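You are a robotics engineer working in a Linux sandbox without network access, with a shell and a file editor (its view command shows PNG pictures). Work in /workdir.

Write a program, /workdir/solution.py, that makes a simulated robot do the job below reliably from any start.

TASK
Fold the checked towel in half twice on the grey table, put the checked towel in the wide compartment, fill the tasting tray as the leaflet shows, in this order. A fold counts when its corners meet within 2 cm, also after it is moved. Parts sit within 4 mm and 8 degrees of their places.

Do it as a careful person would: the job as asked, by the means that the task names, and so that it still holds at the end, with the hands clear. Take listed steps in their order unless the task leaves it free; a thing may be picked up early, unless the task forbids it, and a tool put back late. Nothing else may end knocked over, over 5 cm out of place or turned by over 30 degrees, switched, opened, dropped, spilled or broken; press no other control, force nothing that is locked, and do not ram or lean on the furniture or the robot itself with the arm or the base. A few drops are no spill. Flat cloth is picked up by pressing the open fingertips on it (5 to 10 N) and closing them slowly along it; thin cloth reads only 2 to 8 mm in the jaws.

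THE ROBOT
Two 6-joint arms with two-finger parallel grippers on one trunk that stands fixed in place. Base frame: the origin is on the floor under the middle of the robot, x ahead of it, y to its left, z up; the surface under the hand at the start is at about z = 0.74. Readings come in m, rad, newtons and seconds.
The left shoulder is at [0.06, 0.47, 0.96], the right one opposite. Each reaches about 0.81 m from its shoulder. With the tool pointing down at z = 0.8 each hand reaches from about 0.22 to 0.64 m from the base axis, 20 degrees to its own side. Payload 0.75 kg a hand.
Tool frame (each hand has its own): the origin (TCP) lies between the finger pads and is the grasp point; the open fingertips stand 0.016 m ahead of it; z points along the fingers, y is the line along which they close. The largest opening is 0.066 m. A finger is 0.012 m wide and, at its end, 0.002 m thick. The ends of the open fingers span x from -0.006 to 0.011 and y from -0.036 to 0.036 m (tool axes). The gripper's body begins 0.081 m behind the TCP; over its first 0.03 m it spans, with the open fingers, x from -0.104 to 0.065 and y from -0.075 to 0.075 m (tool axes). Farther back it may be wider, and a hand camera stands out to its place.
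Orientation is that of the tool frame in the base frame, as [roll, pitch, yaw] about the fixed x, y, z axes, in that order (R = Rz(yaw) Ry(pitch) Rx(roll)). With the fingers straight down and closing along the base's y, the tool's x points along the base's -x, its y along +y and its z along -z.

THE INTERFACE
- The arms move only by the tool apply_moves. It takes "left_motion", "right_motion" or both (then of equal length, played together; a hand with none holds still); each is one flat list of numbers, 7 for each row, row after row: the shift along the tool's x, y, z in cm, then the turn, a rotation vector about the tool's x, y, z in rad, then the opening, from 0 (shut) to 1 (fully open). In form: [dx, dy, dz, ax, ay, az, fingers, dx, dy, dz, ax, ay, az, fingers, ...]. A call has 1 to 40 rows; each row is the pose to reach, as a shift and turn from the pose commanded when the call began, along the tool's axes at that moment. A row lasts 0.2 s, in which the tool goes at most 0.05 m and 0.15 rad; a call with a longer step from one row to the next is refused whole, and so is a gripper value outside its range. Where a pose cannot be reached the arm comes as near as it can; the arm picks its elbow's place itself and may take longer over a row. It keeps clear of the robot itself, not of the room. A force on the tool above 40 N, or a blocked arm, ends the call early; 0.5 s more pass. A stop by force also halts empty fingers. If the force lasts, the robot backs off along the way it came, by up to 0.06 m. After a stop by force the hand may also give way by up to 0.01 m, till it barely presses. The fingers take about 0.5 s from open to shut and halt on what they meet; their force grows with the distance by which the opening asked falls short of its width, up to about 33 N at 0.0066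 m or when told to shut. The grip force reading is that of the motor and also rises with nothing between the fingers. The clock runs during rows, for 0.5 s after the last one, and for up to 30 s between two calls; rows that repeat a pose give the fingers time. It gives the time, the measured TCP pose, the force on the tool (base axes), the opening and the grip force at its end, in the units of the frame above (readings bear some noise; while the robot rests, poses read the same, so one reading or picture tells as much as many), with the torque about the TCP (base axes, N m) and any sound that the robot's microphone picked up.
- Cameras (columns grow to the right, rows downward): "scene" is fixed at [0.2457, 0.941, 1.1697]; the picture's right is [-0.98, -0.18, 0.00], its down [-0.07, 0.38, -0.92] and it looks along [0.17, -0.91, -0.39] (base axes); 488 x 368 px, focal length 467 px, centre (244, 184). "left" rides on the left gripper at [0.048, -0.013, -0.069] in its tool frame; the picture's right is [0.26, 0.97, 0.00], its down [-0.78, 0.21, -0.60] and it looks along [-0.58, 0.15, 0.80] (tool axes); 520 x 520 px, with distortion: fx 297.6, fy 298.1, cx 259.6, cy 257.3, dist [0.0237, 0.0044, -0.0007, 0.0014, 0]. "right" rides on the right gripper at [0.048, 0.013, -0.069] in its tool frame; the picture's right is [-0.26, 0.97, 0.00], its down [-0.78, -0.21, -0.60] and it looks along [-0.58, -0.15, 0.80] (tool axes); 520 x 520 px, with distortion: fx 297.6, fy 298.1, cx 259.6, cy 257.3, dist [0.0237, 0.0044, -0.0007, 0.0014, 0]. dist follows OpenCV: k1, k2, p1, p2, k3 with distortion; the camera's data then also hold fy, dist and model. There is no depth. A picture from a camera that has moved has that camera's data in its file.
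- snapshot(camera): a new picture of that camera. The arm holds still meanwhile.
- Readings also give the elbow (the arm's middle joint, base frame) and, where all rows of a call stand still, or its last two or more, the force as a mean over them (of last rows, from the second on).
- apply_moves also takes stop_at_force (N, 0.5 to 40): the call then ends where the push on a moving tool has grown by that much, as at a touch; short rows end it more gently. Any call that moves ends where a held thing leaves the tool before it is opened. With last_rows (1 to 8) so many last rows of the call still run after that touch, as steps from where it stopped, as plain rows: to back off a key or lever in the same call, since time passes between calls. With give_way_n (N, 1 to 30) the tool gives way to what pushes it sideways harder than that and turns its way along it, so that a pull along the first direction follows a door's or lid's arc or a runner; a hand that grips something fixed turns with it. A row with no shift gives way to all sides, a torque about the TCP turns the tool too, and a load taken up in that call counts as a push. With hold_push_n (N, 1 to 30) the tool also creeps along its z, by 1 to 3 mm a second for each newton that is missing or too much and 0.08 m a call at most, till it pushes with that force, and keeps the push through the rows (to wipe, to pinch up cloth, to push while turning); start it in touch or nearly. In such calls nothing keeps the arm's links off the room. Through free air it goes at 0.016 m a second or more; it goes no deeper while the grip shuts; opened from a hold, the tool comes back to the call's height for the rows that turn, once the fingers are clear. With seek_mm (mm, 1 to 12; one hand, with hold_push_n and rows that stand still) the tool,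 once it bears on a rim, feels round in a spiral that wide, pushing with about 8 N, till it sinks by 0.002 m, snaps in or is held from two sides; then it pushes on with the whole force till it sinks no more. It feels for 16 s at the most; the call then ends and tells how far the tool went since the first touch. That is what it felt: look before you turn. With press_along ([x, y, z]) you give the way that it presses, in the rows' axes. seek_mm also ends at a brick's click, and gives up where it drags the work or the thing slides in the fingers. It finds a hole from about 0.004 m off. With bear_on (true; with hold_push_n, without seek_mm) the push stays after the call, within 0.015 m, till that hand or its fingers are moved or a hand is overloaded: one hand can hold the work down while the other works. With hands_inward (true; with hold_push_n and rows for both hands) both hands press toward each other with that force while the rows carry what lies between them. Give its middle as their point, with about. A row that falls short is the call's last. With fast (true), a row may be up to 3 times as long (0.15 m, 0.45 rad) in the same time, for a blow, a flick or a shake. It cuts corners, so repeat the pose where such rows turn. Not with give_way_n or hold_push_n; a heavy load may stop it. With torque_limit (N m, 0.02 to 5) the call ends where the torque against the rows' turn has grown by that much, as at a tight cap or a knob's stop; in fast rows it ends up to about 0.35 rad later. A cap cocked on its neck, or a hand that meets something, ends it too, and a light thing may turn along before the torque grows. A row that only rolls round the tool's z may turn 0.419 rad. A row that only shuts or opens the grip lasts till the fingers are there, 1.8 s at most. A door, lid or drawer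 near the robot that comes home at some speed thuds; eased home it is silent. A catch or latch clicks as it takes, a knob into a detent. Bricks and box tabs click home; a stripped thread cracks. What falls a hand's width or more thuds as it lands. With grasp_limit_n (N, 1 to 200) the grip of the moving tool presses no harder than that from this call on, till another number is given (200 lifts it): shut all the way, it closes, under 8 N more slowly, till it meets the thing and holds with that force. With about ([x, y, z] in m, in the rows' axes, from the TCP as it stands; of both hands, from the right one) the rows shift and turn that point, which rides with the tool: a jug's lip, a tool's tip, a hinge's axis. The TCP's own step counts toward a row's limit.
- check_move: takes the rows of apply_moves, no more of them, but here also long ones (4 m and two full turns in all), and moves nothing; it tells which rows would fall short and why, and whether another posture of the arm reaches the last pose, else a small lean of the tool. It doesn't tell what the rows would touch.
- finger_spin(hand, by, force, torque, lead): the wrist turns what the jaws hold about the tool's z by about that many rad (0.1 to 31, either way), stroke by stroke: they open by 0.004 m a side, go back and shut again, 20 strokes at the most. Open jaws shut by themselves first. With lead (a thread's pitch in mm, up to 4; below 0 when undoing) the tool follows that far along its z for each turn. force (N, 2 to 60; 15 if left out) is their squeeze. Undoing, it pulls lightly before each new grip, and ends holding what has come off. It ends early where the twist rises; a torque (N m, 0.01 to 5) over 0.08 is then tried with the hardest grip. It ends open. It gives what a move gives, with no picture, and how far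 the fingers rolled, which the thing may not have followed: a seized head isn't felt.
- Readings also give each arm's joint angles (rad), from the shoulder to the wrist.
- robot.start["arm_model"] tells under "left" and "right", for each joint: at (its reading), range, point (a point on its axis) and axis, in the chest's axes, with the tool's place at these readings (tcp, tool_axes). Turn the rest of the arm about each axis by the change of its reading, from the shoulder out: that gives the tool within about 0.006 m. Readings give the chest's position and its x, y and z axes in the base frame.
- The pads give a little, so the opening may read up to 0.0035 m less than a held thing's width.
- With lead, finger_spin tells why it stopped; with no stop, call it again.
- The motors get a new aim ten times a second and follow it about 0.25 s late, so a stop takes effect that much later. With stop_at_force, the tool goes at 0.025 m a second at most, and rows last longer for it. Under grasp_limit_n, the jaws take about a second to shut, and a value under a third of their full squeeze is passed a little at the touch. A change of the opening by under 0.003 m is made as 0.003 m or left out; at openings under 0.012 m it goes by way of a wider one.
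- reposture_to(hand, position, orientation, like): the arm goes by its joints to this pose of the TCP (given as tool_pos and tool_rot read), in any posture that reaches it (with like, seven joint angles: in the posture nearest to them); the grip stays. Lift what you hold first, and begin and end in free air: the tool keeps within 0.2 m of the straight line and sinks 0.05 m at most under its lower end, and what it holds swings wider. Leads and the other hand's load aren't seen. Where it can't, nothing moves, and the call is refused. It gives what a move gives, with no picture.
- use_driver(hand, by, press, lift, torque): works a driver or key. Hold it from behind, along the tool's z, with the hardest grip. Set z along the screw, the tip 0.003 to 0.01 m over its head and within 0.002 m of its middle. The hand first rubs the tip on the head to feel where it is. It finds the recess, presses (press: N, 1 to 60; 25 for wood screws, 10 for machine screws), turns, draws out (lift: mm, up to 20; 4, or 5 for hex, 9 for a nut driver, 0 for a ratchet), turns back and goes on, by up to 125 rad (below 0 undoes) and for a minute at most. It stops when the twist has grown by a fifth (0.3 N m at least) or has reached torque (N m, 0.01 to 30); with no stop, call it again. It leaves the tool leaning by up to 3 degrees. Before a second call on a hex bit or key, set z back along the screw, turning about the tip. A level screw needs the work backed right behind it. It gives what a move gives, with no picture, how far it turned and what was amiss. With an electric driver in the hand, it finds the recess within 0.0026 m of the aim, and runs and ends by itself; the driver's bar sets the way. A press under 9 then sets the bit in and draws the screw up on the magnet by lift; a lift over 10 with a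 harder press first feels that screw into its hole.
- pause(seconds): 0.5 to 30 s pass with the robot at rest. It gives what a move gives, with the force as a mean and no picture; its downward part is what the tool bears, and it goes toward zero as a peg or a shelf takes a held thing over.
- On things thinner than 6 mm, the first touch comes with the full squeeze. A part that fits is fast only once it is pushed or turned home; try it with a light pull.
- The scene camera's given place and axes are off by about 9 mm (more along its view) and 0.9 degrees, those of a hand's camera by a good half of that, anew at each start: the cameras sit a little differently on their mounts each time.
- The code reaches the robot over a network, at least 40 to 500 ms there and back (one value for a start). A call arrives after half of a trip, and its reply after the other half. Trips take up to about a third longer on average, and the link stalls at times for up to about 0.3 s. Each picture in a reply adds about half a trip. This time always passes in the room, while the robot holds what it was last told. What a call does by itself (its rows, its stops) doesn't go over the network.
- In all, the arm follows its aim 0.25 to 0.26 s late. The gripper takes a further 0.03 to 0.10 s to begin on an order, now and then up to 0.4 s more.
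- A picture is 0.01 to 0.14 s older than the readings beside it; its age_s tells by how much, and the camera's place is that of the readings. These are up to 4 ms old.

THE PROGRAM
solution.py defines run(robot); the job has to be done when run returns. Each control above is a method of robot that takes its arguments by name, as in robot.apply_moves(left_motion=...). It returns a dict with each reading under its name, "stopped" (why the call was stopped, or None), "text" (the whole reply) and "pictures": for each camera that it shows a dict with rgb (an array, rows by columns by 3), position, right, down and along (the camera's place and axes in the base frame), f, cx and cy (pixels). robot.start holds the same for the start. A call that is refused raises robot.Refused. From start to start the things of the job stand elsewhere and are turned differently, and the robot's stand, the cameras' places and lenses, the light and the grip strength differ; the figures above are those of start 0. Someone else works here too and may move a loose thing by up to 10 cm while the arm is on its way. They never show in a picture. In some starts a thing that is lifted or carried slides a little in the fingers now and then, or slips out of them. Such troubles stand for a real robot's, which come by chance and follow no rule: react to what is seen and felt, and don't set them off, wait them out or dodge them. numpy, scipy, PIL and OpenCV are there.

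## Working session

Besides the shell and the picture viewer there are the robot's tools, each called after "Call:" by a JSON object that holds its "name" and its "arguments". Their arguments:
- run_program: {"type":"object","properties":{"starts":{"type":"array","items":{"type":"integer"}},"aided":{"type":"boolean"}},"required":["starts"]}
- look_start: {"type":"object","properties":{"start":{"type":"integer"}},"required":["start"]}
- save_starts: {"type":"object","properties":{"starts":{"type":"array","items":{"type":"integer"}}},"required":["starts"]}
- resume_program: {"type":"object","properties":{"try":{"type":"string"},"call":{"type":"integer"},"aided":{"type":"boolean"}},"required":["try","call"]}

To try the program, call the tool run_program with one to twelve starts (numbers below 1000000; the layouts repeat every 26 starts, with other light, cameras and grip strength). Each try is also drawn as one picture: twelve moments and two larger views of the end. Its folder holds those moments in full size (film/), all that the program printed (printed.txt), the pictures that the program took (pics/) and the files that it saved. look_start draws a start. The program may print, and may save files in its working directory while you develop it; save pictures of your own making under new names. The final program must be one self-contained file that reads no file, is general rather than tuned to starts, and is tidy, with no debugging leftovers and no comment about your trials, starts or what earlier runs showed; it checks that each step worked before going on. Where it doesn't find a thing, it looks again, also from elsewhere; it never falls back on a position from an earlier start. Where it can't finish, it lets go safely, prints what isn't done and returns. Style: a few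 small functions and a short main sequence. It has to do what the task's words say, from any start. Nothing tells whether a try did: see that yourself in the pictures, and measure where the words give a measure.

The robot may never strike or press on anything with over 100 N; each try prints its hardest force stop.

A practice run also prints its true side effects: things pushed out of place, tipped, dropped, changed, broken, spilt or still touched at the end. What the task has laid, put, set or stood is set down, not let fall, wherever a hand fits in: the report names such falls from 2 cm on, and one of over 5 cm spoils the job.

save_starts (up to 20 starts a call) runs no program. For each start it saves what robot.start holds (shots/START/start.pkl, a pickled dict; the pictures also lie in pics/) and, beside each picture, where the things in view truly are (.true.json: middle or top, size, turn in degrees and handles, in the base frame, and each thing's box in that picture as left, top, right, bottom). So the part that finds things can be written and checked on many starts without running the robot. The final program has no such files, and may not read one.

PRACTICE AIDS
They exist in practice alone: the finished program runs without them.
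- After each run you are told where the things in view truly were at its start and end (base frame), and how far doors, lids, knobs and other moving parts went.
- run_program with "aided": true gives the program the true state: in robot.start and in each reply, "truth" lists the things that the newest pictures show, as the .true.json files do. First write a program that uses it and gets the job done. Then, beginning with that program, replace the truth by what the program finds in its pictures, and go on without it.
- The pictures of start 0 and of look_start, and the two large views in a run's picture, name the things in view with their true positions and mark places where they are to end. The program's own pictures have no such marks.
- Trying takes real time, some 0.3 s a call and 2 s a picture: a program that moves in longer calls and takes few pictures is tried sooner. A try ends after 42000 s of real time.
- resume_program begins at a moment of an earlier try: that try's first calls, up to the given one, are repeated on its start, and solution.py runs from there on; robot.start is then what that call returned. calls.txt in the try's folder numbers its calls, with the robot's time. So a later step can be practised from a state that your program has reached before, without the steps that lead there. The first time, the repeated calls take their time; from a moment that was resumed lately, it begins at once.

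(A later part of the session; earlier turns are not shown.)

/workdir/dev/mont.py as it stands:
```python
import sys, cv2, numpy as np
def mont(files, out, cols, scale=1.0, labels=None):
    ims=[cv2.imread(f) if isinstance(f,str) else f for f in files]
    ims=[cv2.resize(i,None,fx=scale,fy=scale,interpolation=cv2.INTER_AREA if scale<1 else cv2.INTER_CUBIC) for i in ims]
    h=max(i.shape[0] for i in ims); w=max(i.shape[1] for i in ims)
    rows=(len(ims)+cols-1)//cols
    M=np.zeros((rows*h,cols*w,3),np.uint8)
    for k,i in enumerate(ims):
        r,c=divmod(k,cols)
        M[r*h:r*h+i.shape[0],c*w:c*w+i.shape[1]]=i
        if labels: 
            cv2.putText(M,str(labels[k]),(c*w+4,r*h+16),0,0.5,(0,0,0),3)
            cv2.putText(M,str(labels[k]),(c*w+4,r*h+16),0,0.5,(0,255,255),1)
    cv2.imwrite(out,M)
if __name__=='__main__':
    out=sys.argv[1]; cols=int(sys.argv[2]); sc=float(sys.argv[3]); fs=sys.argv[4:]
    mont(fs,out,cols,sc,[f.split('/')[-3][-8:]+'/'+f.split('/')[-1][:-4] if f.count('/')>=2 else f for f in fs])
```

Call:
{"name": "run_program", "arguments": {"starts": [0,1,2,3,4,5,6,7,8,10], "aided": true}}

```text
start 0: the program ran to its end; ended at 131 s after 88 calls; force stops 0; side effects: none; picture: runs/012_start0/film.png
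truly, at the start (base frame, m): checked towel middle [0.386, 0.019, 0.741], its own corners [[0.231, -0.188, 0.741], [0.532, -0.186, 0.741], [0.535, 0.216, 0.741], [0.233, 0.214, 0.742]], 100% lying open; grey table top [0.585, -0.05, 0.74], turned -90.0 degrees; wide compartment top [0.41, -0.396, 0.748], turned -90.0 degrees; honey pot middle [0.7, 0.238, 0.77], turned 88.0 degrees; honey dipper middle [0.509, 0.302, 0.803], turned -83.0 degrees; pot lid middle [0.434, 0.385, 0.753], turned 16.0 degrees; pale honey jar middle [0.325, 0.314, 0.765], turned 99.0 degrees; amber honey jar middle [0.415, 0.292, 0.765], turned 18.0 degrees; dark honey jar middle [0.494, 0.485, 0.765], turned 90.0 degrees; tasting tray middle [0.41, -0.355, 0.755], turned -90.0 degrees; dipper stand middle [0.509, 0.302, 0.755], turned -83.0 degrees
truly, at the end (base frame, m): checked towel middle [0.415, -0.414, 0.754], its own corners [[0.505, -0.323, 0.749], [0.48, -0.32, 0.75], [0.5, -0.343, 0.749], [0.493, -0.341, 0.751]], 27% lying open; grey table top [0.585, -0.05, 0.74], turned -90.0 degrees; wide compartment top [0.41, -0.396, 0.748], turned -90.0 degrees; honey pot middle [0.7, 0.238, 0.77], turned 88.0 degrees; honey dipper middle [0.509, 0.302, 0.803], turned -83.0 degrees; pot lid middle [0.434, 0.385, 0.753], turned 16.0 degrees; pale honey jar middle [0.325, 0.314, 0.765], turned 99.0 degrees; amber honey jar middle [0.415, 0.292, 0.765], turned 18.0 degrees; dark honey jar middle [0.494, 0.485, 0.765], turned 90.0 degrees; tasting tray middle [0.41, -0.355, 0.755], turned -90.0 degrees; dipper stand middle [0.509, 0.302, 0.755], turned -83.0 degrees

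start 1: the program ran to its end; ended at 72 s after 41 calls; force stops 0; side effects: none; picture: runs/012_start1/film.png
truly, at the start (base frame, m): checked towel middle [0.48, 0.02, 0.741], its own corners [[0.328, -0.19, 0.741], [0.629, -0.183, 0.741], [0.625, 0.22, 0.741], [0.324, 0.213, 0.742]], 100% lying open; grey table top [0.585, -0.05, 0.74], turned -90.0 degrees; wide compartment top [0.41, -0.396, 0.748], turned -90.0 degrees; honey pot middle [0.614, 0.449, 0.77], turned -18.0 degrees; honey dipper middle [0.644, 0.265, 0.803], turned -70.0 degrees; pot lid middle [0.452, 0.298, 0.753], turned -119.0 degrees; pale honey jar middle [0.333, 0.37, 0.765], turned 72.0 degrees; amber honey jar middle [0.756, 0.31, 0.765], turned 130.0 degrees; dark honey jar middle [0.284, 0.282, 0.765], turned 132.0 degrees; tasting tray middle [0.41, -0.355, 0.755], turned -90.0 degrees; folded teal t-shirt middle [0.44, 1.047, 0.771], turned -89.0 degrees
truly, at the end (base frame, m): checked towel middle [0.368, 0.033, 0.743], its own corners [[0.294, -0.165, 0.741], [0.353, -0.136, 0.742], [0.286, 0.223, 0.741], [0.306, 0.23, 0.744]], 53% lying open; grey table top [0.585, -0.05, 0.74], turned -90.0 degrees; wide compartment top [0.41, -0.396, 0.748], turned -90.0 degrees; honey pot middle [0.614, 0.449, 0.77], turned -18.0 degrees; honey dipper middle [0.644, 0.265, 0.803], turned -70.0 degrees; pot lid middle [0.452, 0.298, 0.753], turned -119.0 degrees; pale honey jar middle [0.333, 0.37, 0.765], turned 72.0 degrees; amber honey jar middle [0.756, 0.31, 0.765], turned 130.0 degrees; dark honey jar middle [0.284, 0.282, 0.765], turned 132.0 degrees; tasting tray middle [0.41, -0.355, 0.755], turned -90.0 degrees; dipper stand middle [0.644, 0.265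, 0.755], turned -70.0 degrees

start 2: the program ran to its end; ended at 68 s after 39 calls; force stops 0; side effects: none; picture: runs/012_start2/film.png
truly, at the start (base frame, m): checked towel middle [0.42, 0.031, 0.741], its own corners [[0.262, -0.174, 0.741], [0.563, -0.177, 0.741], [0.572, 0.226, 0.741], [0.27, 0.229, 0.742]], 100% lying open; grey table top [0.585, -0.05, 0.74], turned -90.0 degrees; wide compartment top [0.41, -0.396, 0.748], turned -90.0 degrees; honey pot middle [0.365, 0.304, 0.77], turned -171.0 degrees; honey dipper middle [0.666, 0.231, 0.803], turned -117.0 degrees; pot lid middle [0.309, 0.447, 0.753], turned 61.0 degrees; pale honey jar middle [0.483, 0.307, 0.765], turned 149.0 degrees; amber honey jar middle [0.667, 0.34, 0.765], turned 56.0 degrees; dark honey jar middle [0.457, 0.492, 0.765], turned 52.0 degrees; tasting tray middle [0.41, -0.355, 0.755], turned -90.0 degrees; folded teal t-shirt middle [0.44, 1.047, 0.771], turned -89.0 degrees; folded teal t-shirt middle [0.432, 1.05, 0.75], turned -91.0 degrees
truly, at the end (base frame, m): checked towel middle [0.368, 0.035, 0.743], its own corners [[0.295, -0.165, 0.748], [0.328, -0.157, 0.741], [0.284, 0.226, 0.741], [0.308, 0.234, 0.745]], 53% lying open; grey table top [0.585, -0.05, 0.74], turned -90.0 degrees; wide compartment top [0.41, -0.396, 0.748], turned -90.0 degrees; honey pot middle [0.365, 0.304, 0.77], turned -171.0 degrees; honey dipper middle [0.666, 0.231, 0.803], turned -117.0 degrees; pot lid middle [0.309, 0.447, 0.753], turned 61.0 degrees; pale honey jar middle [0.483, 0.307, 0.765], turned 149.0 degrees; amber honey jar middle [0.667, 0.34, 0.765], turned 56.0 degrees; dark honey jar middle [0.457, 0.492, 0.765], turned 52.0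 degrees; tasting tray middle [0.41, -0.355, 0.755], turned -90.0 degrees; dipper stand middle [0.666, 0.231, 0.755], turned -117.0 degrees

start 3: the program ran to its end; ended at 97 s after 52 calls; force stops 0; side effects: none; picture: runs/012_start3/film.png
truly, at the start (base frame, m): checked towel middle [0.488, 0.018, 0.741], its own corners [[0.335, -0.191, 0.741], [0.637, -0.185, 0.741], [0.634, 0.217, 0.741], [0.333, 0.212, 0.742]], 100% lying open; grey table top [0.635, -0.05, 0.74], turned -90.0 degrees; wide compartment top [0.46, -0.396, 0.748], turned -90.0 degrees; honey pot middle [0.486, 0.451, 0.77], turned 77.0 degrees; honey dipper middle [0.536, 0.269, 0.803], turned -107.0 degrees; pot lid middle [0.63, 0.417, 0.753], turned 37.0 degrees; pale honey jar middle [0.763, 0.255, 0.765], turned -23.0 degrees; amber honey jar middle [0.444, 0.35, 0.765], turned -157.0 degrees; dark honey jar middle [0.79, 0.327, 0.765], turned 4.0 degrees; dipper stand middle [0.536, 0.269, 0.755], turned -107.0 degrees; tasting tray middle [0.46, -0.355, 0.755], turned -90.0 degrees
truly, at the end (base frame, m): checked towel middle [0.4, 0.037, 0.742], its own corners [[0.366, -0.183, 0.742], [0.305, -0.155, 0.741], [0.334, 0.247, 0.741], [0.325, 0.218, 0.744]], 57% lying open; grey table top [0.635, -0.05, 0.74], turned -90.0 degrees; wide compartment top [0.46, -0.396, 0.748], turned -90.0 degrees; honey pot middle [0.486, 0.451, 0.77], turned 77.0 degrees; honey dipper middle [0.536, 0.269, 0.803], turned -107.0 degrees; pot lid middle [0.63, 0.417, 0.753], turned 37.0 degrees; pale honey jar middle [0.763, 0.255, 0.765], turned -23.0 degrees; amber honey jar middle [0.444, 0.35, 0.765], turned -157.0 degrees; dark honey jar middle [0.79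, 0.327, 0.765], turned 4.0 degrees; dipper stand middle [0.536, 0.269, 0.755], turned -107.0 degrees; tasting tray middle [0.46, -0.355, 0.755], turned -90.0 degrees

start 4: the program ran to its end; ended at 152 s after 93 calls; force stops 0; side effects: none; picture: runs/012_start4/film.png
truly, at the start (base frame, m): checked towel middle [0.462, 0.022, 0.741], its own corners [[0.3, -0.18, 0.741], [0.601, -0.188, 0.741], [0.617, 0.215, 0.741], [0.316, 0.223, 0.742]], 100% lying open; grey table top [0.585, -0.05, 0.74], turned -90.0 degrees; wide compartment top [0.41, -0.396, 0.748], turned -90.0 degrees; honey pot middle [0.474, 0.424, 0.77], turned -62.0 degrees; honey dipper middle [0.674, 0.144, 0.803], turned -103.0 degrees; pot lid middle [0.487, 0.31, 0.753], turned 34.0 degrees; pale honey jar middle [0.394, 0.392, 0.765], turned -95.0 degrees; amber honey jar middle [0.397, 0.304, 0.765], turned -113.0 degrees; dark honey jar middle [0.296, 0.408, 0.765], turned -2.0 degrees; dipper stand middle [0.674, 0.144, 0.755], turned -103.0 degrees; tasting tray middle [0.41, -0.355, 0.755], turned -90.0 degrees
truly, at the end (base frame, m): checked towel middle [0.414, -0.405, 0.754], its own corners [[0.52, -0.332, 0.749], [0.494, -0.325, 0.758], [0.514, -0.341, 0.749], [0.497, -0.33, 0.75]], 25% lying open; grey table top [0.585, -0.05, 0.74], turned -90.0 degrees; wide compartment top [0.41, -0.396, 0.748], turned -90.0 degrees; honey pot middle [0.474, 0.424, 0.77], turned -62.0 degrees; honey dipper middle [0.674, 0.144, 0.803], turned -103.0 degrees; pot lid middle [0.487, 0.31, 0.753], turned 34.0 degrees; pale honey jar middle [0.394, 0.392, 0.765], turned -95.0 degrees; amber honey jar middle [0.397, 0.304, 0.765], turned -113.0 degrees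; dark honey jar middle [0.296, 0.408, 0.765], turned -2.0 degrees; tasting tray middle [0.41, -0.355, 0.755], turned -90.0 degrees; tray leaflet middle [0.728, -0.188, 0.873], turned -89.0 degrees

start 5: the program ran to its end; ended at 65 s after 40 calls; force stops 0; side effects: none; picture: runs/012_start5/film.png
truly, at the start (base frame, m): checked towel middle [0.514, -0.023, 0.741], its own corners [[0.365, -0.235, 0.741], [0.666, -0.224, 0.741], [0.657, 0.178, 0.741], [0.356, 0.168, 0.742]], 100% lying open; grey table top [0.635, -0.1, 0.74], turned -90.0 degrees; wide compartment top [0.46, -0.446, 0.748], turned -90.0 degrees; honey pot middle [0.649, 0.358, 0.77], turned 107.0 degrees; honey dipper middle [0.721, 0.198, 0.803], turned -127.0 degrees; pot lid middle [0.458, 0.286, 0.753], turned 85.0 degrees; pale honey jar middle [0.402, 0.378, 0.765], turned -133.0 degrees; amber honey jar middle [0.536, 0.369, 0.765], turned -144.0 degrees; dark honey jar middle [0.325, 0.239, 0.765], turned 150.0 degrees; tasting tray middle [0.46, -0.405, 0.755], turned -90.0 degrees
truly, at the end (base frame, m): checked towel middle [0.409, -0.023, 0.743], its own corners [[0.347, -0.235, 0.741], [0.382, -0.218, 0.741], [0.339, 0.177, 0.741], [0.332, 0.164, 0.744]], 49% lying open; grey table top [0.635, -0.1, 0.74], turned -90.0 degrees; wide compartment top [0.46, -0.446, 0.748], turned -90.0 degrees; honey pot middle [0.649, 0.358, 0.77], turned 107.0 degrees; honey dipper middle [0.721, 0.198, 0.803], turned -127.0 degrees; pot lid middle [0.458, 0.286, 0.753], turned 85.0 degrees; pale honey jar middle [0.402, 0.378, 0.765], turned -133.0 degrees; dark honey jar middle [0.325, 0.239, 0.765], turned 150.0 degrees; tasting tray middle [0.46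, -0.405, 0.755], turned -90.0 degrees; dipper stand middle [0.721, 0.198, 0.755], turned -127.0 degrees

start 6: the program ran to its end; ended at 64 s after 41 calls; force stops 0; side effects: none; picture: runs/012_start6/film.png
truly, at the start (base frame, m): checked towel middle [0.556, 0.013, 0.741], its own corners [[0.4, -0.194, 0.741], [0.701, -0.193, 0.741], [0.706, 0.209, 0.741], [0.404, 0.209, 0.742]], 100% lying open; grey table top [0.685, -0.05, 0.74], turned -90.0 degrees; wide compartment top [0.51, -0.396, 0.748], turned -90.0 degrees; honey pot middle [0.712, 0.362, 0.77], turned -171.0 degrees; honey dipper middle [0.719, 0.259, 0.803], turned -101.0 degrees; pot lid middle [0.537, 0.307, 0.753], turned -68.0 degrees; pale honey jar middle [0.455, 0.451, 0.765], turned -21.0 degrees; amber honey jar middle [0.452, 0.299, 0.765], turned -83.0 degrees; dark honey jar middle [0.384, 0.385, 0.765], turned -101.0 degrees; tasting tray middle [0.51, -0.355, 0.755], turned -90.0 degrees
truly, at the end (base frame, m): checked towel middle [0.46, 0.036, 0.742], its own corners [[0.398, -0.176, 0.743], [0.409, -0.143, 0.741], [0.39, 0.233, 0.741], [0.38, 0.223, 0.743]], 52% lying open; grey table top [0.685, -0.05, 0.74], turned -90.0 degrees; wide compartment top [0.51, -0.396, 0.748], turned -90.0 degrees; honey pot middle [0.712, 0.362, 0.77], turned -171.0 degrees; honey dipper middle [0.719, 0.259, 0.803], turned -101.0 degrees; pot lid middle [0.537, 0.307, 0.753], turned -68.0 degrees; pale honey jar middle [0.455, 0.451, 0.765], turned -21.0 degrees; amber honey jar middle [0.452, 0.299, 0.765], turned -83.0 degrees; dark honey jar middle [0.384, 0.385, 0.765], turned -101.0 degrees; tasting tray middle [0.51, -0.355, 0.755], turned -90.0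 degrees; dipper stand middle [0.719, 0.259, 0.755], turned -101.0 degrees

start 7: the program ran to its end; ended at 68 s after 41 calls; force stops 0; side effects: none; picture: runs/012_start7/film.png
truly, at the start (base frame, m): checked towel middle [0.385, 0.02, 0.741], its own corners [[0.222, -0.181, 0.741], [0.523, -0.191, 0.741], [0.541, 0.211, 0.741], [0.24, 0.221, 0.742]], 100% lying open; grey table top [0.585, -0.05, 0.74], turned -90.0 degrees; wide compartment top [0.41, -0.396, 0.748], turned -90.0 degrees; honey pot middle [0.682, 0.295, 0.77], turned -131.0 degrees; honey dipper middle [0.577, 0.281, 0.803], turned -73.0 degrees; pot lid middle [0.525, 0.463, 0.753], turned 140.0 degrees; pale honey jar middle [0.265, 0.456, 0.765], turned -29.0 degrees; amber honey jar middle [0.281, 0.349, 0.765], turned -156.0 degrees; dark honey jar middle [0.52, 0.371, 0.765], turned 172.0 degrees; tasting tray middle [0.41, -0.355, 0.755], turned -90.0 degrees; tray leaflet middle [0.746, -0.07, 0.873], turned -106.0 degrees; folded teal t-shirt middle [0.44, 1.047, 0.771], turned -89.0 degrees; folded teal t-shirt middle [0.432, 1.05, 0.75], turned -91.0 degrees
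truly, at the end (base frame, m): checked towel middle [0.378, 0.029, 0.743], its own corners [[0.313, -0.174, 0.745], [0.353, -0.136, 0.741], [0.294, 0.224, 0.741], [0.317, 0.221, 0.745]], 53% lying open; grey table top [0.585, -0.05, 0.74], turned -90.0 degrees; wide compartment top [0.41, -0.396, 0.748], turned -90.0 degrees; honey pot middle [0.682, 0.295, 0.77], turned -131.0 degrees; honey dipper middle [0.577, 0.281, 0.803], turned -73.0 degrees; pot lid middle [0.525, 0.463, 0.753], turned 140.0 degrees; pale honey jar middle [0.265, 0.456, 0.765], turned -29.0 degrees; amber honey jar middle [0.281, 0.349, 0.765], turned -156.0 degrees; dark honey jar middle [0.52, 0.371, 0.765], turned 172.0 degrees; tasting tray middle [0.41, -0.355, 0.755], turned -90.0 degrees; dipper stand middle [0.577, 0.281, 0.755], turned -73.0 degrees; tray leaflet middle [0.746, -0.07, 0.873], turned -106.0 degrees

start 8: the program ran to its end; ended at 135 s after 89 calls; force stops 1, the hardest at 40 N; side effects: none; picture: runs/012_start8/film.png
truly, at the start (base frame, m): checked towel middle [0.38, 0.028, 0.741], its own corners [[0.225, -0.179, 0.741], [0.526, -0.177, 0.741], [0.529, 0.225, 0.741], [0.227, 0.223, 0.742]], 100% lying open; grey table top [0.585, -0.05, 0.74], turned -90.0 degrees; wide compartment top [0.41, -0.396, 0.748], turned -90.0 degrees; honey pot middle [0.63, 0.374, 0.77], turned 82.0 degrees; honey dipper middle [0.668, 0.259, 0.803], turned -72.0 degrees; pot lid middle [0.385, 0.382, 0.753], turned -141.0 degrees; pale honey jar middle [0.503, 0.323, 0.765], turned 35.0 degrees; amber honey jar middle [0.291, 0.337, 0.765], turned -97.0 degrees; dark honey jar middle [0.299, 0.424, 0.765], turned 160.0 degrees; tasting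 tray middle [0.41, -0.355, 0.755], turned -90.0 degrees; folded teal t-shirt middle [0.44, 1.047, 0.771], turned -89.0 degrees; folded teal t-shirt middle [0.432, 1.05, 0.75], turned -91.0 degrees
truly, at the end (base frame, m): checked towel middle [0.394, -0.052, 0.747], its own corners [[0.339, 0.086, 0.758], [0.448, -0.138, 0.751], [0.328, 0.053, 0.741], [0.312, 0.025, 0.742]], 29% lying open; grey table top [0.585, -0.05, 0.74], turned -90.0 degrees; wide compartment top [0.41, -0.396, 0.748], turned -90.0 degrees; honey pot middle [0.63, 0.374, 0.77], turned 82.0 degrees; honey dipper middle [0.668, 0.259, 0.803], turned -72.0 degrees; pot lid middle [0.385, 0.382, 0.753], turned -141.0 degrees; pale honey jar middle [0.503, 0.323, 0.765], turned 35.0 degrees; amber honey jar middle [0.291, 0.337, 0.765], turned -97.0 degrees; dark honey jar middle [0.299, 0.424, 0.765], turned 160.0 degrees; tasting tray middle [0.41, -0.355, 0.755], turned -90.0 degrees; dipper stand middle [0.668, 0.259, 0.755], turned -72.0 degrees

start 10: the program ran to its end; ended at 146 s after 90 calls; force stops 3, the hardest at 49 N; side effects: none; picture: runs/012_start10/film.png
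truly, at the start (base frame, m): checked towel middle [0.452, 0.021, 0.741], its own corners [[0.284, -0.176, 0.741], [0.585, -0.193, 0.741], [0.613, 0.209, 0.741], [0.312, 0.226, 0.742]], 100% lying open; grey table top [0.585, -0.05, 0.74], turned -90.0 degrees; wide compartment top [0.41, -0.396, 0.748], turned -90.0 degrees; honey pot middle [0.518, 0.412, 0.77], turned 23.0 degrees; honey dipper middle [0.709, 0.218, 0.803], turned -79.0 degrees; pot lid middle [0.411, 0.337, 0.753], turned -27.0 degrees; pale honey jar middle [0.432, 0.421, 0.765], turned -64.0 degrees; amber honey jar middle [0.3, 0.295, 0.765], turned 69.0 degrees; dark honey jar middle [0.354, 0.461, 0.765], turned -122.0 degrees; tasting tray middle [0.41, -0.355, 0.755], turned -90.0 degrees
truly, at the end (base frame, m): checked towel middle [0.391, -0.065, 0.749], its own corners [[0.304, 0.02, 0.749], [0.328, -0.055, 0.757], [0.308, 0.006, 0.741], [0.303, 0.0, 0.742]], 25% lying open; grey table top [0.585, -0.05, 0.74], turned -90.0 degrees; wide compartment top [0.41, -0.396, 0.748], turned -90.0 degrees; honey pot middle [0.518, 0.412, 0.77], turned 23.0 degrees; honey dipper middle [0.709, 0.218, 0.803], turned -79.0 degrees; pot lid middle [0.411, 0.337, 0.753], turned -27.0 degrees; pale honey jar middle [0.432, 0.421, 0.765], turned -64.0 degrees; amber honey jar middle [0.3, 0.295, 0.765], turned 69.0 degrees; dark honey jar middle [0.354, 0.461, 0.765], turned -122.0 degrees; tasting tray middle [0.41, -0.355, 0.755], turned -90.0 degrees
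```

```bash
cd /workdir
cd runs; for s in 0 1 2 3 4 5 6 7 8 10; do cat 012_start$s/out.txt | sed 's/array//g; s/  */ /g; s/0\.00/.00/g' | cut -c1-150 | grep -v '^seen\|^over\|^turned\|forces\|^laid\|^gauge\|press'; done | head -150
```

```text
0 (15, 0.036, 0.85, 0.04, 7, 1, 0.9)
 closed [.0023, .0023] [([ .0049, -.0007, .0032]), ([.0023, .0017, .0025])]
fold1 56.5 top 0.756 open 0.53 gaps [8, 10, 403, 402, 409, 396] | [[301, -176, 743], [306, -169, 741], [300, 233, 741], [291, 227, 742]]
 closed [.0035] [([ .0058, -.0062, .004 ])]
top 80.0 top 0.962 open 0.28 gaps [31, 12, 293, 283, 300, 276] | [[333, -211, 939], [343, -213, 909], [322, 15, 741], [314, 5, 741]]
left end (0.3859950662963332+.004093131451141719j) 0.032093131451141704
down 87.2 top 0.788 open 0.27 gaps [7, 13, 54, 53, 58, 49] | [[329, -15, 788], [329, -16, 781], [322, 19, 741], [314, 8, 741]]
fold2 92.3 top 0.769 open 0.27 gaps [21, 12, 18, 12, 11, 10] | [[314, 26, 741], [323, 7, 747], [322, 18, 741], [314, 8, 741]]
crease (0.3892450662963332-0.1881568685488583j) [0.404, -0.064, 0.745]
 closed [.0062] [([ .007 , -.0084, .0046])]
hang 111.0 top 1.002 open 0.09 gaps [27, 16, 18, 45, 23, 30] | [[319, -109, 802], [321, -105, 829], [338, -113, 788], [337, -113, 804]]
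end 130.6 top 0.777 open 0.27 gaps [25, 7, 21, 30, 20, 24] | [[505, -323, 749], [480, -320, 750], [500, -343, 749], [493, -341, 751]]
1 (20, 0.036, 0.85, 0.03, 7, 1, 0.75)
 closed [.0047, .004] [([ .0012, -.0017, .0022]), ([.0064, .0053, .0023])]
fold1 69.0 top 0.759 open 0.53 gaps [65, 21, 395, 365, 388, 369] | [[294, -165, 741], [353, -136, 742], [286, 223, 741], [306, 230, 744]]
2 (15, 0.03, 0.75, 0.045, 4, 1, 1)
 closed [.0022, .0022] [([ .0012, -.0019, .0002]), ([.0034, .0019, .0002])]
fold1 64.2 top 0.76 open 0.53 gaps [34, 25, 399, 385, 391, 391] | [[295, -165, 748], [328, -157, 741], [284, 226, 741], [308, 234, 745]]
3 (25, 0.036, 0.85, 0.04, 7, 0, 0.9)
 stop stopped in row 11 (left hand): the held thing left [0.0101, 0.0193]
 closed [.0023, 0.0] [([ .0066, -.0036, .0016]), ([0.0131, 0.0122, .0011])]
 carry 0.015 None [.0023, 0.0]
RETRY ['right']
retry 60.0 top 0.758 open 0.99 gaps [300, 265, 403, 402, 495, 488] | [[360, -194, 741], [659, -166, 741], [610, 234, 741], [346, 209, 742]]
 carry .003 None [.0023, 0.0]
 closed [.0022] [([.0062, .0089, .0011])]
fold1 93.1 top 0.756 open 0.57 gaps [67, 30, 403, 403, 431, 373] | [[366, -183, 742], [305, -155, 741], [334, 247, 741], [325, 218, 744]]
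4 (15, 0.042, 0.95, 0.035, 10, 1, 0.85)
 stop stopped in row 11 (left hand): the held thing left [.0095, .0092]
 closed [.0021, .0022] [([ .0077, -.0043, .0026]), ([.008 , .0069, .0003])]
fold1 69.2 top 0.756 open 0.53 gaps [23, 22, 396, 396, 415, 377] | [[306, -181, 741], [293, -162, 741], [292, 234, 741], [281, 215, 744]]
 closed [.0036] [([ .007 , -.006 , .0015])]
top 94.0 top 0.957 open 0.31 gaps [16, 23, 289, 302, 307, 285] | [[314, -200, 934], [306, -188, 941], [310, 39, 741], [301, 18, 744]]
left end (0.38713998835274394+0.023590850176184508j) 0.03309085017618449
down 101.9 top 0.788 open 0.26 gaps [16, 22, 43, 52, 60, 35] | [[318, -16, 758], [310, -5, 767], [310, 41, 741], [301, 21, 744]]
fold2 107.1 top 0.771 open 0.27 gaps [32, 22, 36, 20, 16, 10] | [[305, 57, 743], [302, 26, 752], [310, 41, 741], [301, 21, 743]]
crease (0.38913998835274394-0.1656591498238155j) [0.385, -0.048, 0.745]
 closed [.005] [([ .0059, -.0066, .0022])]
hang 126.2 top 1.0 open 0.07 gaps [32, 32, 18, 49, 22, 18] | [[318, -84, 797], [308, -85, 828], [331, -99, 786], [317, -92, 814]]
end 151.6 top 0.78 open 0.25 gaps [28, 20, 23, 27, 10, 9] | [[520, -332, 749], [494, -325, 758], [514, -341, 749], [497, -330, 750]]
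5 (25, 0.03, 0.75, 0.045, 7, 1, 1)
 closed [.0022, .005] [([ .0059, -.0041, .0028]), ([.0027, .0032, .0027])]
fold1 61.7 top 0.767 open 0.49 gaps [38, 15, 399, 397, 412, 385] | [[347, -235, 741], [382, -218, 741], [339, 177, 741], [332, 164, 744]]
6 (30, 0.036, 0.85, 0.035, 4, 1, 0.85)
 closed [.0019, .0022] [([ .007 , -.0031, .0012]), ([.0028, .0033, .0006])]
fold1 61.0 top 0.757 open 0.52 gaps [34, 14, 399, 376, 409, 367] | [[398, -176, 743], [409, -143, 741], [390, 233, 741], [380, 223, 743]]
7 (20, 0.025, 0.7, 0.025, 7, 1, 0.7)
 closed [.0021, .0024] [([ .0011, -.0008, -.0001]), ([.0019, .0039, .0017])]
fold1 64.2 top 0.759 open 0.53 gaps [55, 23, 395, 364, 398, 358] | [[313, -174, 745], [353, -136, 741], [294, 224, 741], [317, 221, 745]]
8 (15, 0.036, 0.85, 0.045, 7, 0, 1)
 closed [.0024, .0024] [([ .0053, -.0034, .0019]), ([.0022, .0017, .0007])]
fold1 57.4 top 0.755 open 0.52 gaps [9, 11, 403, 400, 409, 394] | [[293, -174, 742], [297, -165, 741], [300, 235, 741], [291, 229, 744]]
 closed [.0027] [([ .0052, -.0038, .0022])]
top 79.5 top 0.953 open 0.31 gaps [211, 32, 293, 267, 315, 252] | [[317, -195, 936], [459, -177, 780], [328, 53, 741], [312, 25, 742]]
left end (0.39307607299782005+0.04049968012396906j) 0.039499680123969066
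down 86.8 top 0.774 open 0.27 gaps [196, 32, 23, 225, 37, 212] | [[329, 19, 757], [449, -137, 752], [328, 53, 741], [312, 25, 742]]
fold2 96.3 top 0.779 open 0.29 gaps [249, 32, 68, 225, 38, 212] | [[339, 86, 758], [448, -138, 751], [328, 53, 741], [312, 25, 742]]
crease (0.43282607299782005-0.18900031987603094j) [0.394, -0.052, 0.747]
 closed [0.0] [([-.0001, -.0024, 0. ])]
 carry 0.05 None [0.0]
 carry 0.15 None [0.0]
 carry 0.245 None [0.0]
hang 116.1 top 0.779 open 0.29 gaps [249, 32, 68, 225, 38, 212] | [[339, 86, 758], [448, -138, 751], [328, 53, 741], [312, 25, 742]]
 carry 0.245 None [0.0]
 carry 0.185 None [0.0]
 carry 0.095 None [0.0]
 carry 0.022 None [0.0]
end 134.8 top 0.779 open 0.29 gaps [249, 32, 68, 225, 38, 212] | [[339, 86, 758], [448, -138, 751], [328, 53, 741], [312, 25, 742]]
10 (20, 0.042, 0.95, 0.035, 7, 1, 0.85)
 closed [.0022, .0021] [([ .0064, -.0041, .0023]), ([.0052, .0026, .002 ])]
fold1 66.7 top 0.756 open 0.52 gaps [10, 9, 402, 402, 407, 397] | [[287, -173, 743], [296, -168, 741], [290, 234, 741], [283, 229, 744]]
 closed [.0032] [([ .0016, -.0055, .0031])]
top 91.2 top 0.981 open 0.26 gaps [16, 9, 254, 262, 261, 255] | [[306, -192, 917], [318, -200, 909], [308, 2, 741], [302, -5, 744]]
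left end (0.38473318168385434+.0008341682497708682j) 0.040334168249770846
down 98.6 top 0.786 open 0.24 gaps [54, 8, 30, 66, 35, 62] | [[306, -13, 771], [331, -56, 748], [308, 6, 741], [303, 0, 744]]
fold2 104.5 top 0.778 open 0.25 gaps [77, 7, 20, 65, 16, 61] | [[304, 19, 750], [328, -55, 755], [308, 6, 741], [303, 0, 742]]
crease (0.3934831816838544-0.20216583175022915j) [0.391, -0.065, 0.749]
 stop stopped in row 3 (right hand): the force on the to [0.0481]
 closed [0.0] [([ .0067, -0.027 , 0.014 ])]
 carry 0.05 None [0.0]
 carry 0.15 None [0.0]
 carry 0.245 None [0.0]
hang 124.9 top 0.778 open 0.25 gaps [79, 7, 21, 66, 16, 62] | [[304, 20, 749], [328, -55, 757], [308, 6, 741], [303, 0, 742]]
 carry 0.245 None [0.0]
 carry 0.185 None [0.0]
 carry 0.095 None [0.0]
 carry 0.022 None [0.0]
end 145.5 top 0.778 open 0.25 gaps [79, 7, 21, 66, 16, 62] | [[304, 20, 749], [328, -55, 757], [308, 6, 741], [303, 0, 742]]
```

```bash
cd /workdir/dev; for s in 1 2 5 6 7; do ls ../runs/012_start$s/pics/*.png | xargs -n1 basename | tail -4 | tr '\n' ' '; echo; done; python3 - <<'EOF'
import glob,cv2
from mont import mont
ims=[];lab=[]
for s in (1,2,5,6,7):
    for cam in('left','right'):
        f=sorted(glob.glob(f'/workdir/runs/012_start{s}/pics/*_{cam}.png'))[-1]; ims.append(cv2.imread(f)[::-1,::-1][100:].copy()); lab.append(f'{s} {cam}')
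mont(ims,'m.png',4,.9,lab)
EOF
```

```text
046_scene.png 048_left.png 049_right.png 050_scene.png 
043_scene.png 045_left.png 046_right.png 047_scene.png 
043_scene.png 045_left.png 046_right.png 047_scene.png 
045_scene.png 047_left.png 048_right.png 049_scene.png 
045_scene.png 047_left.png 048_right.png 049_scene.png 
```

View /workdir/dev/m.png

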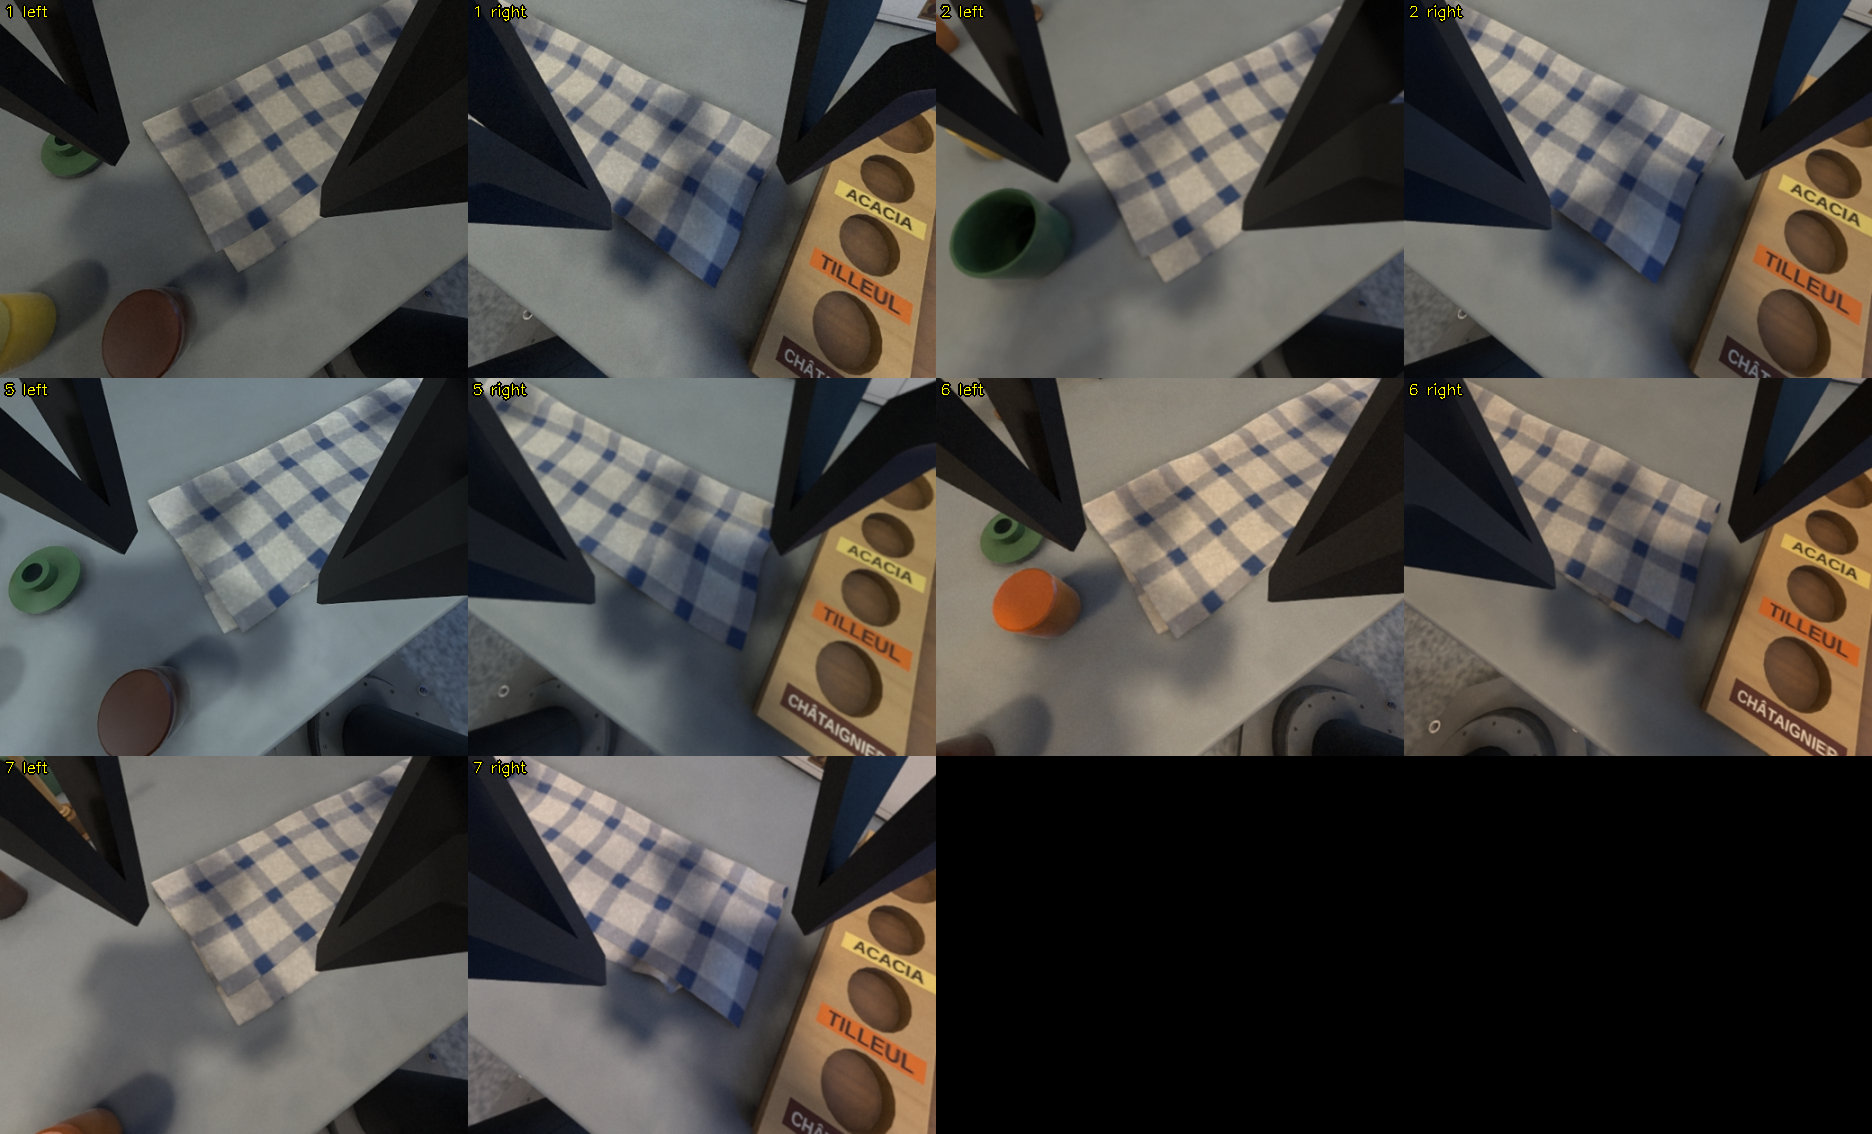

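```bash
cd /workdir/dev; python3 - <<'EOF'
import glob,cv2
from mont import mont
ims=[];lab=[]
for s in (0,4,8,10):
    fs=sorted(glob.glob(f'/workdir/runs/012_start{s}/pics/*_left.png'))
    print([f[-12:-9] for f in fs])
    for f in fs[-5:-1]: ims.append(cv2.imread(f)[::-1,::-1][100:,40:480].copy()); lab.append(f'{s} {f[-12:-9]}')
mont(ims,'m.png',4,1,lab)
EOF
```

```text
['000', '002', '005', '009', '012', '016', '019', '023', '044', '049', '062', '068', '073', '086', '091']
['000', '002', '005', '009', '012', '016', '019', '023', '051', '056', '069', '075', '080', '091', '097']
['000', '002', '006', '009', '013', '016', '019', '024', '045', '050', '063', '069', '075', '088', '093']
['000', '002', '005', '009', '012', '016', '019', '023', '045', '050', '063', '069', '075', '089', '094']
```

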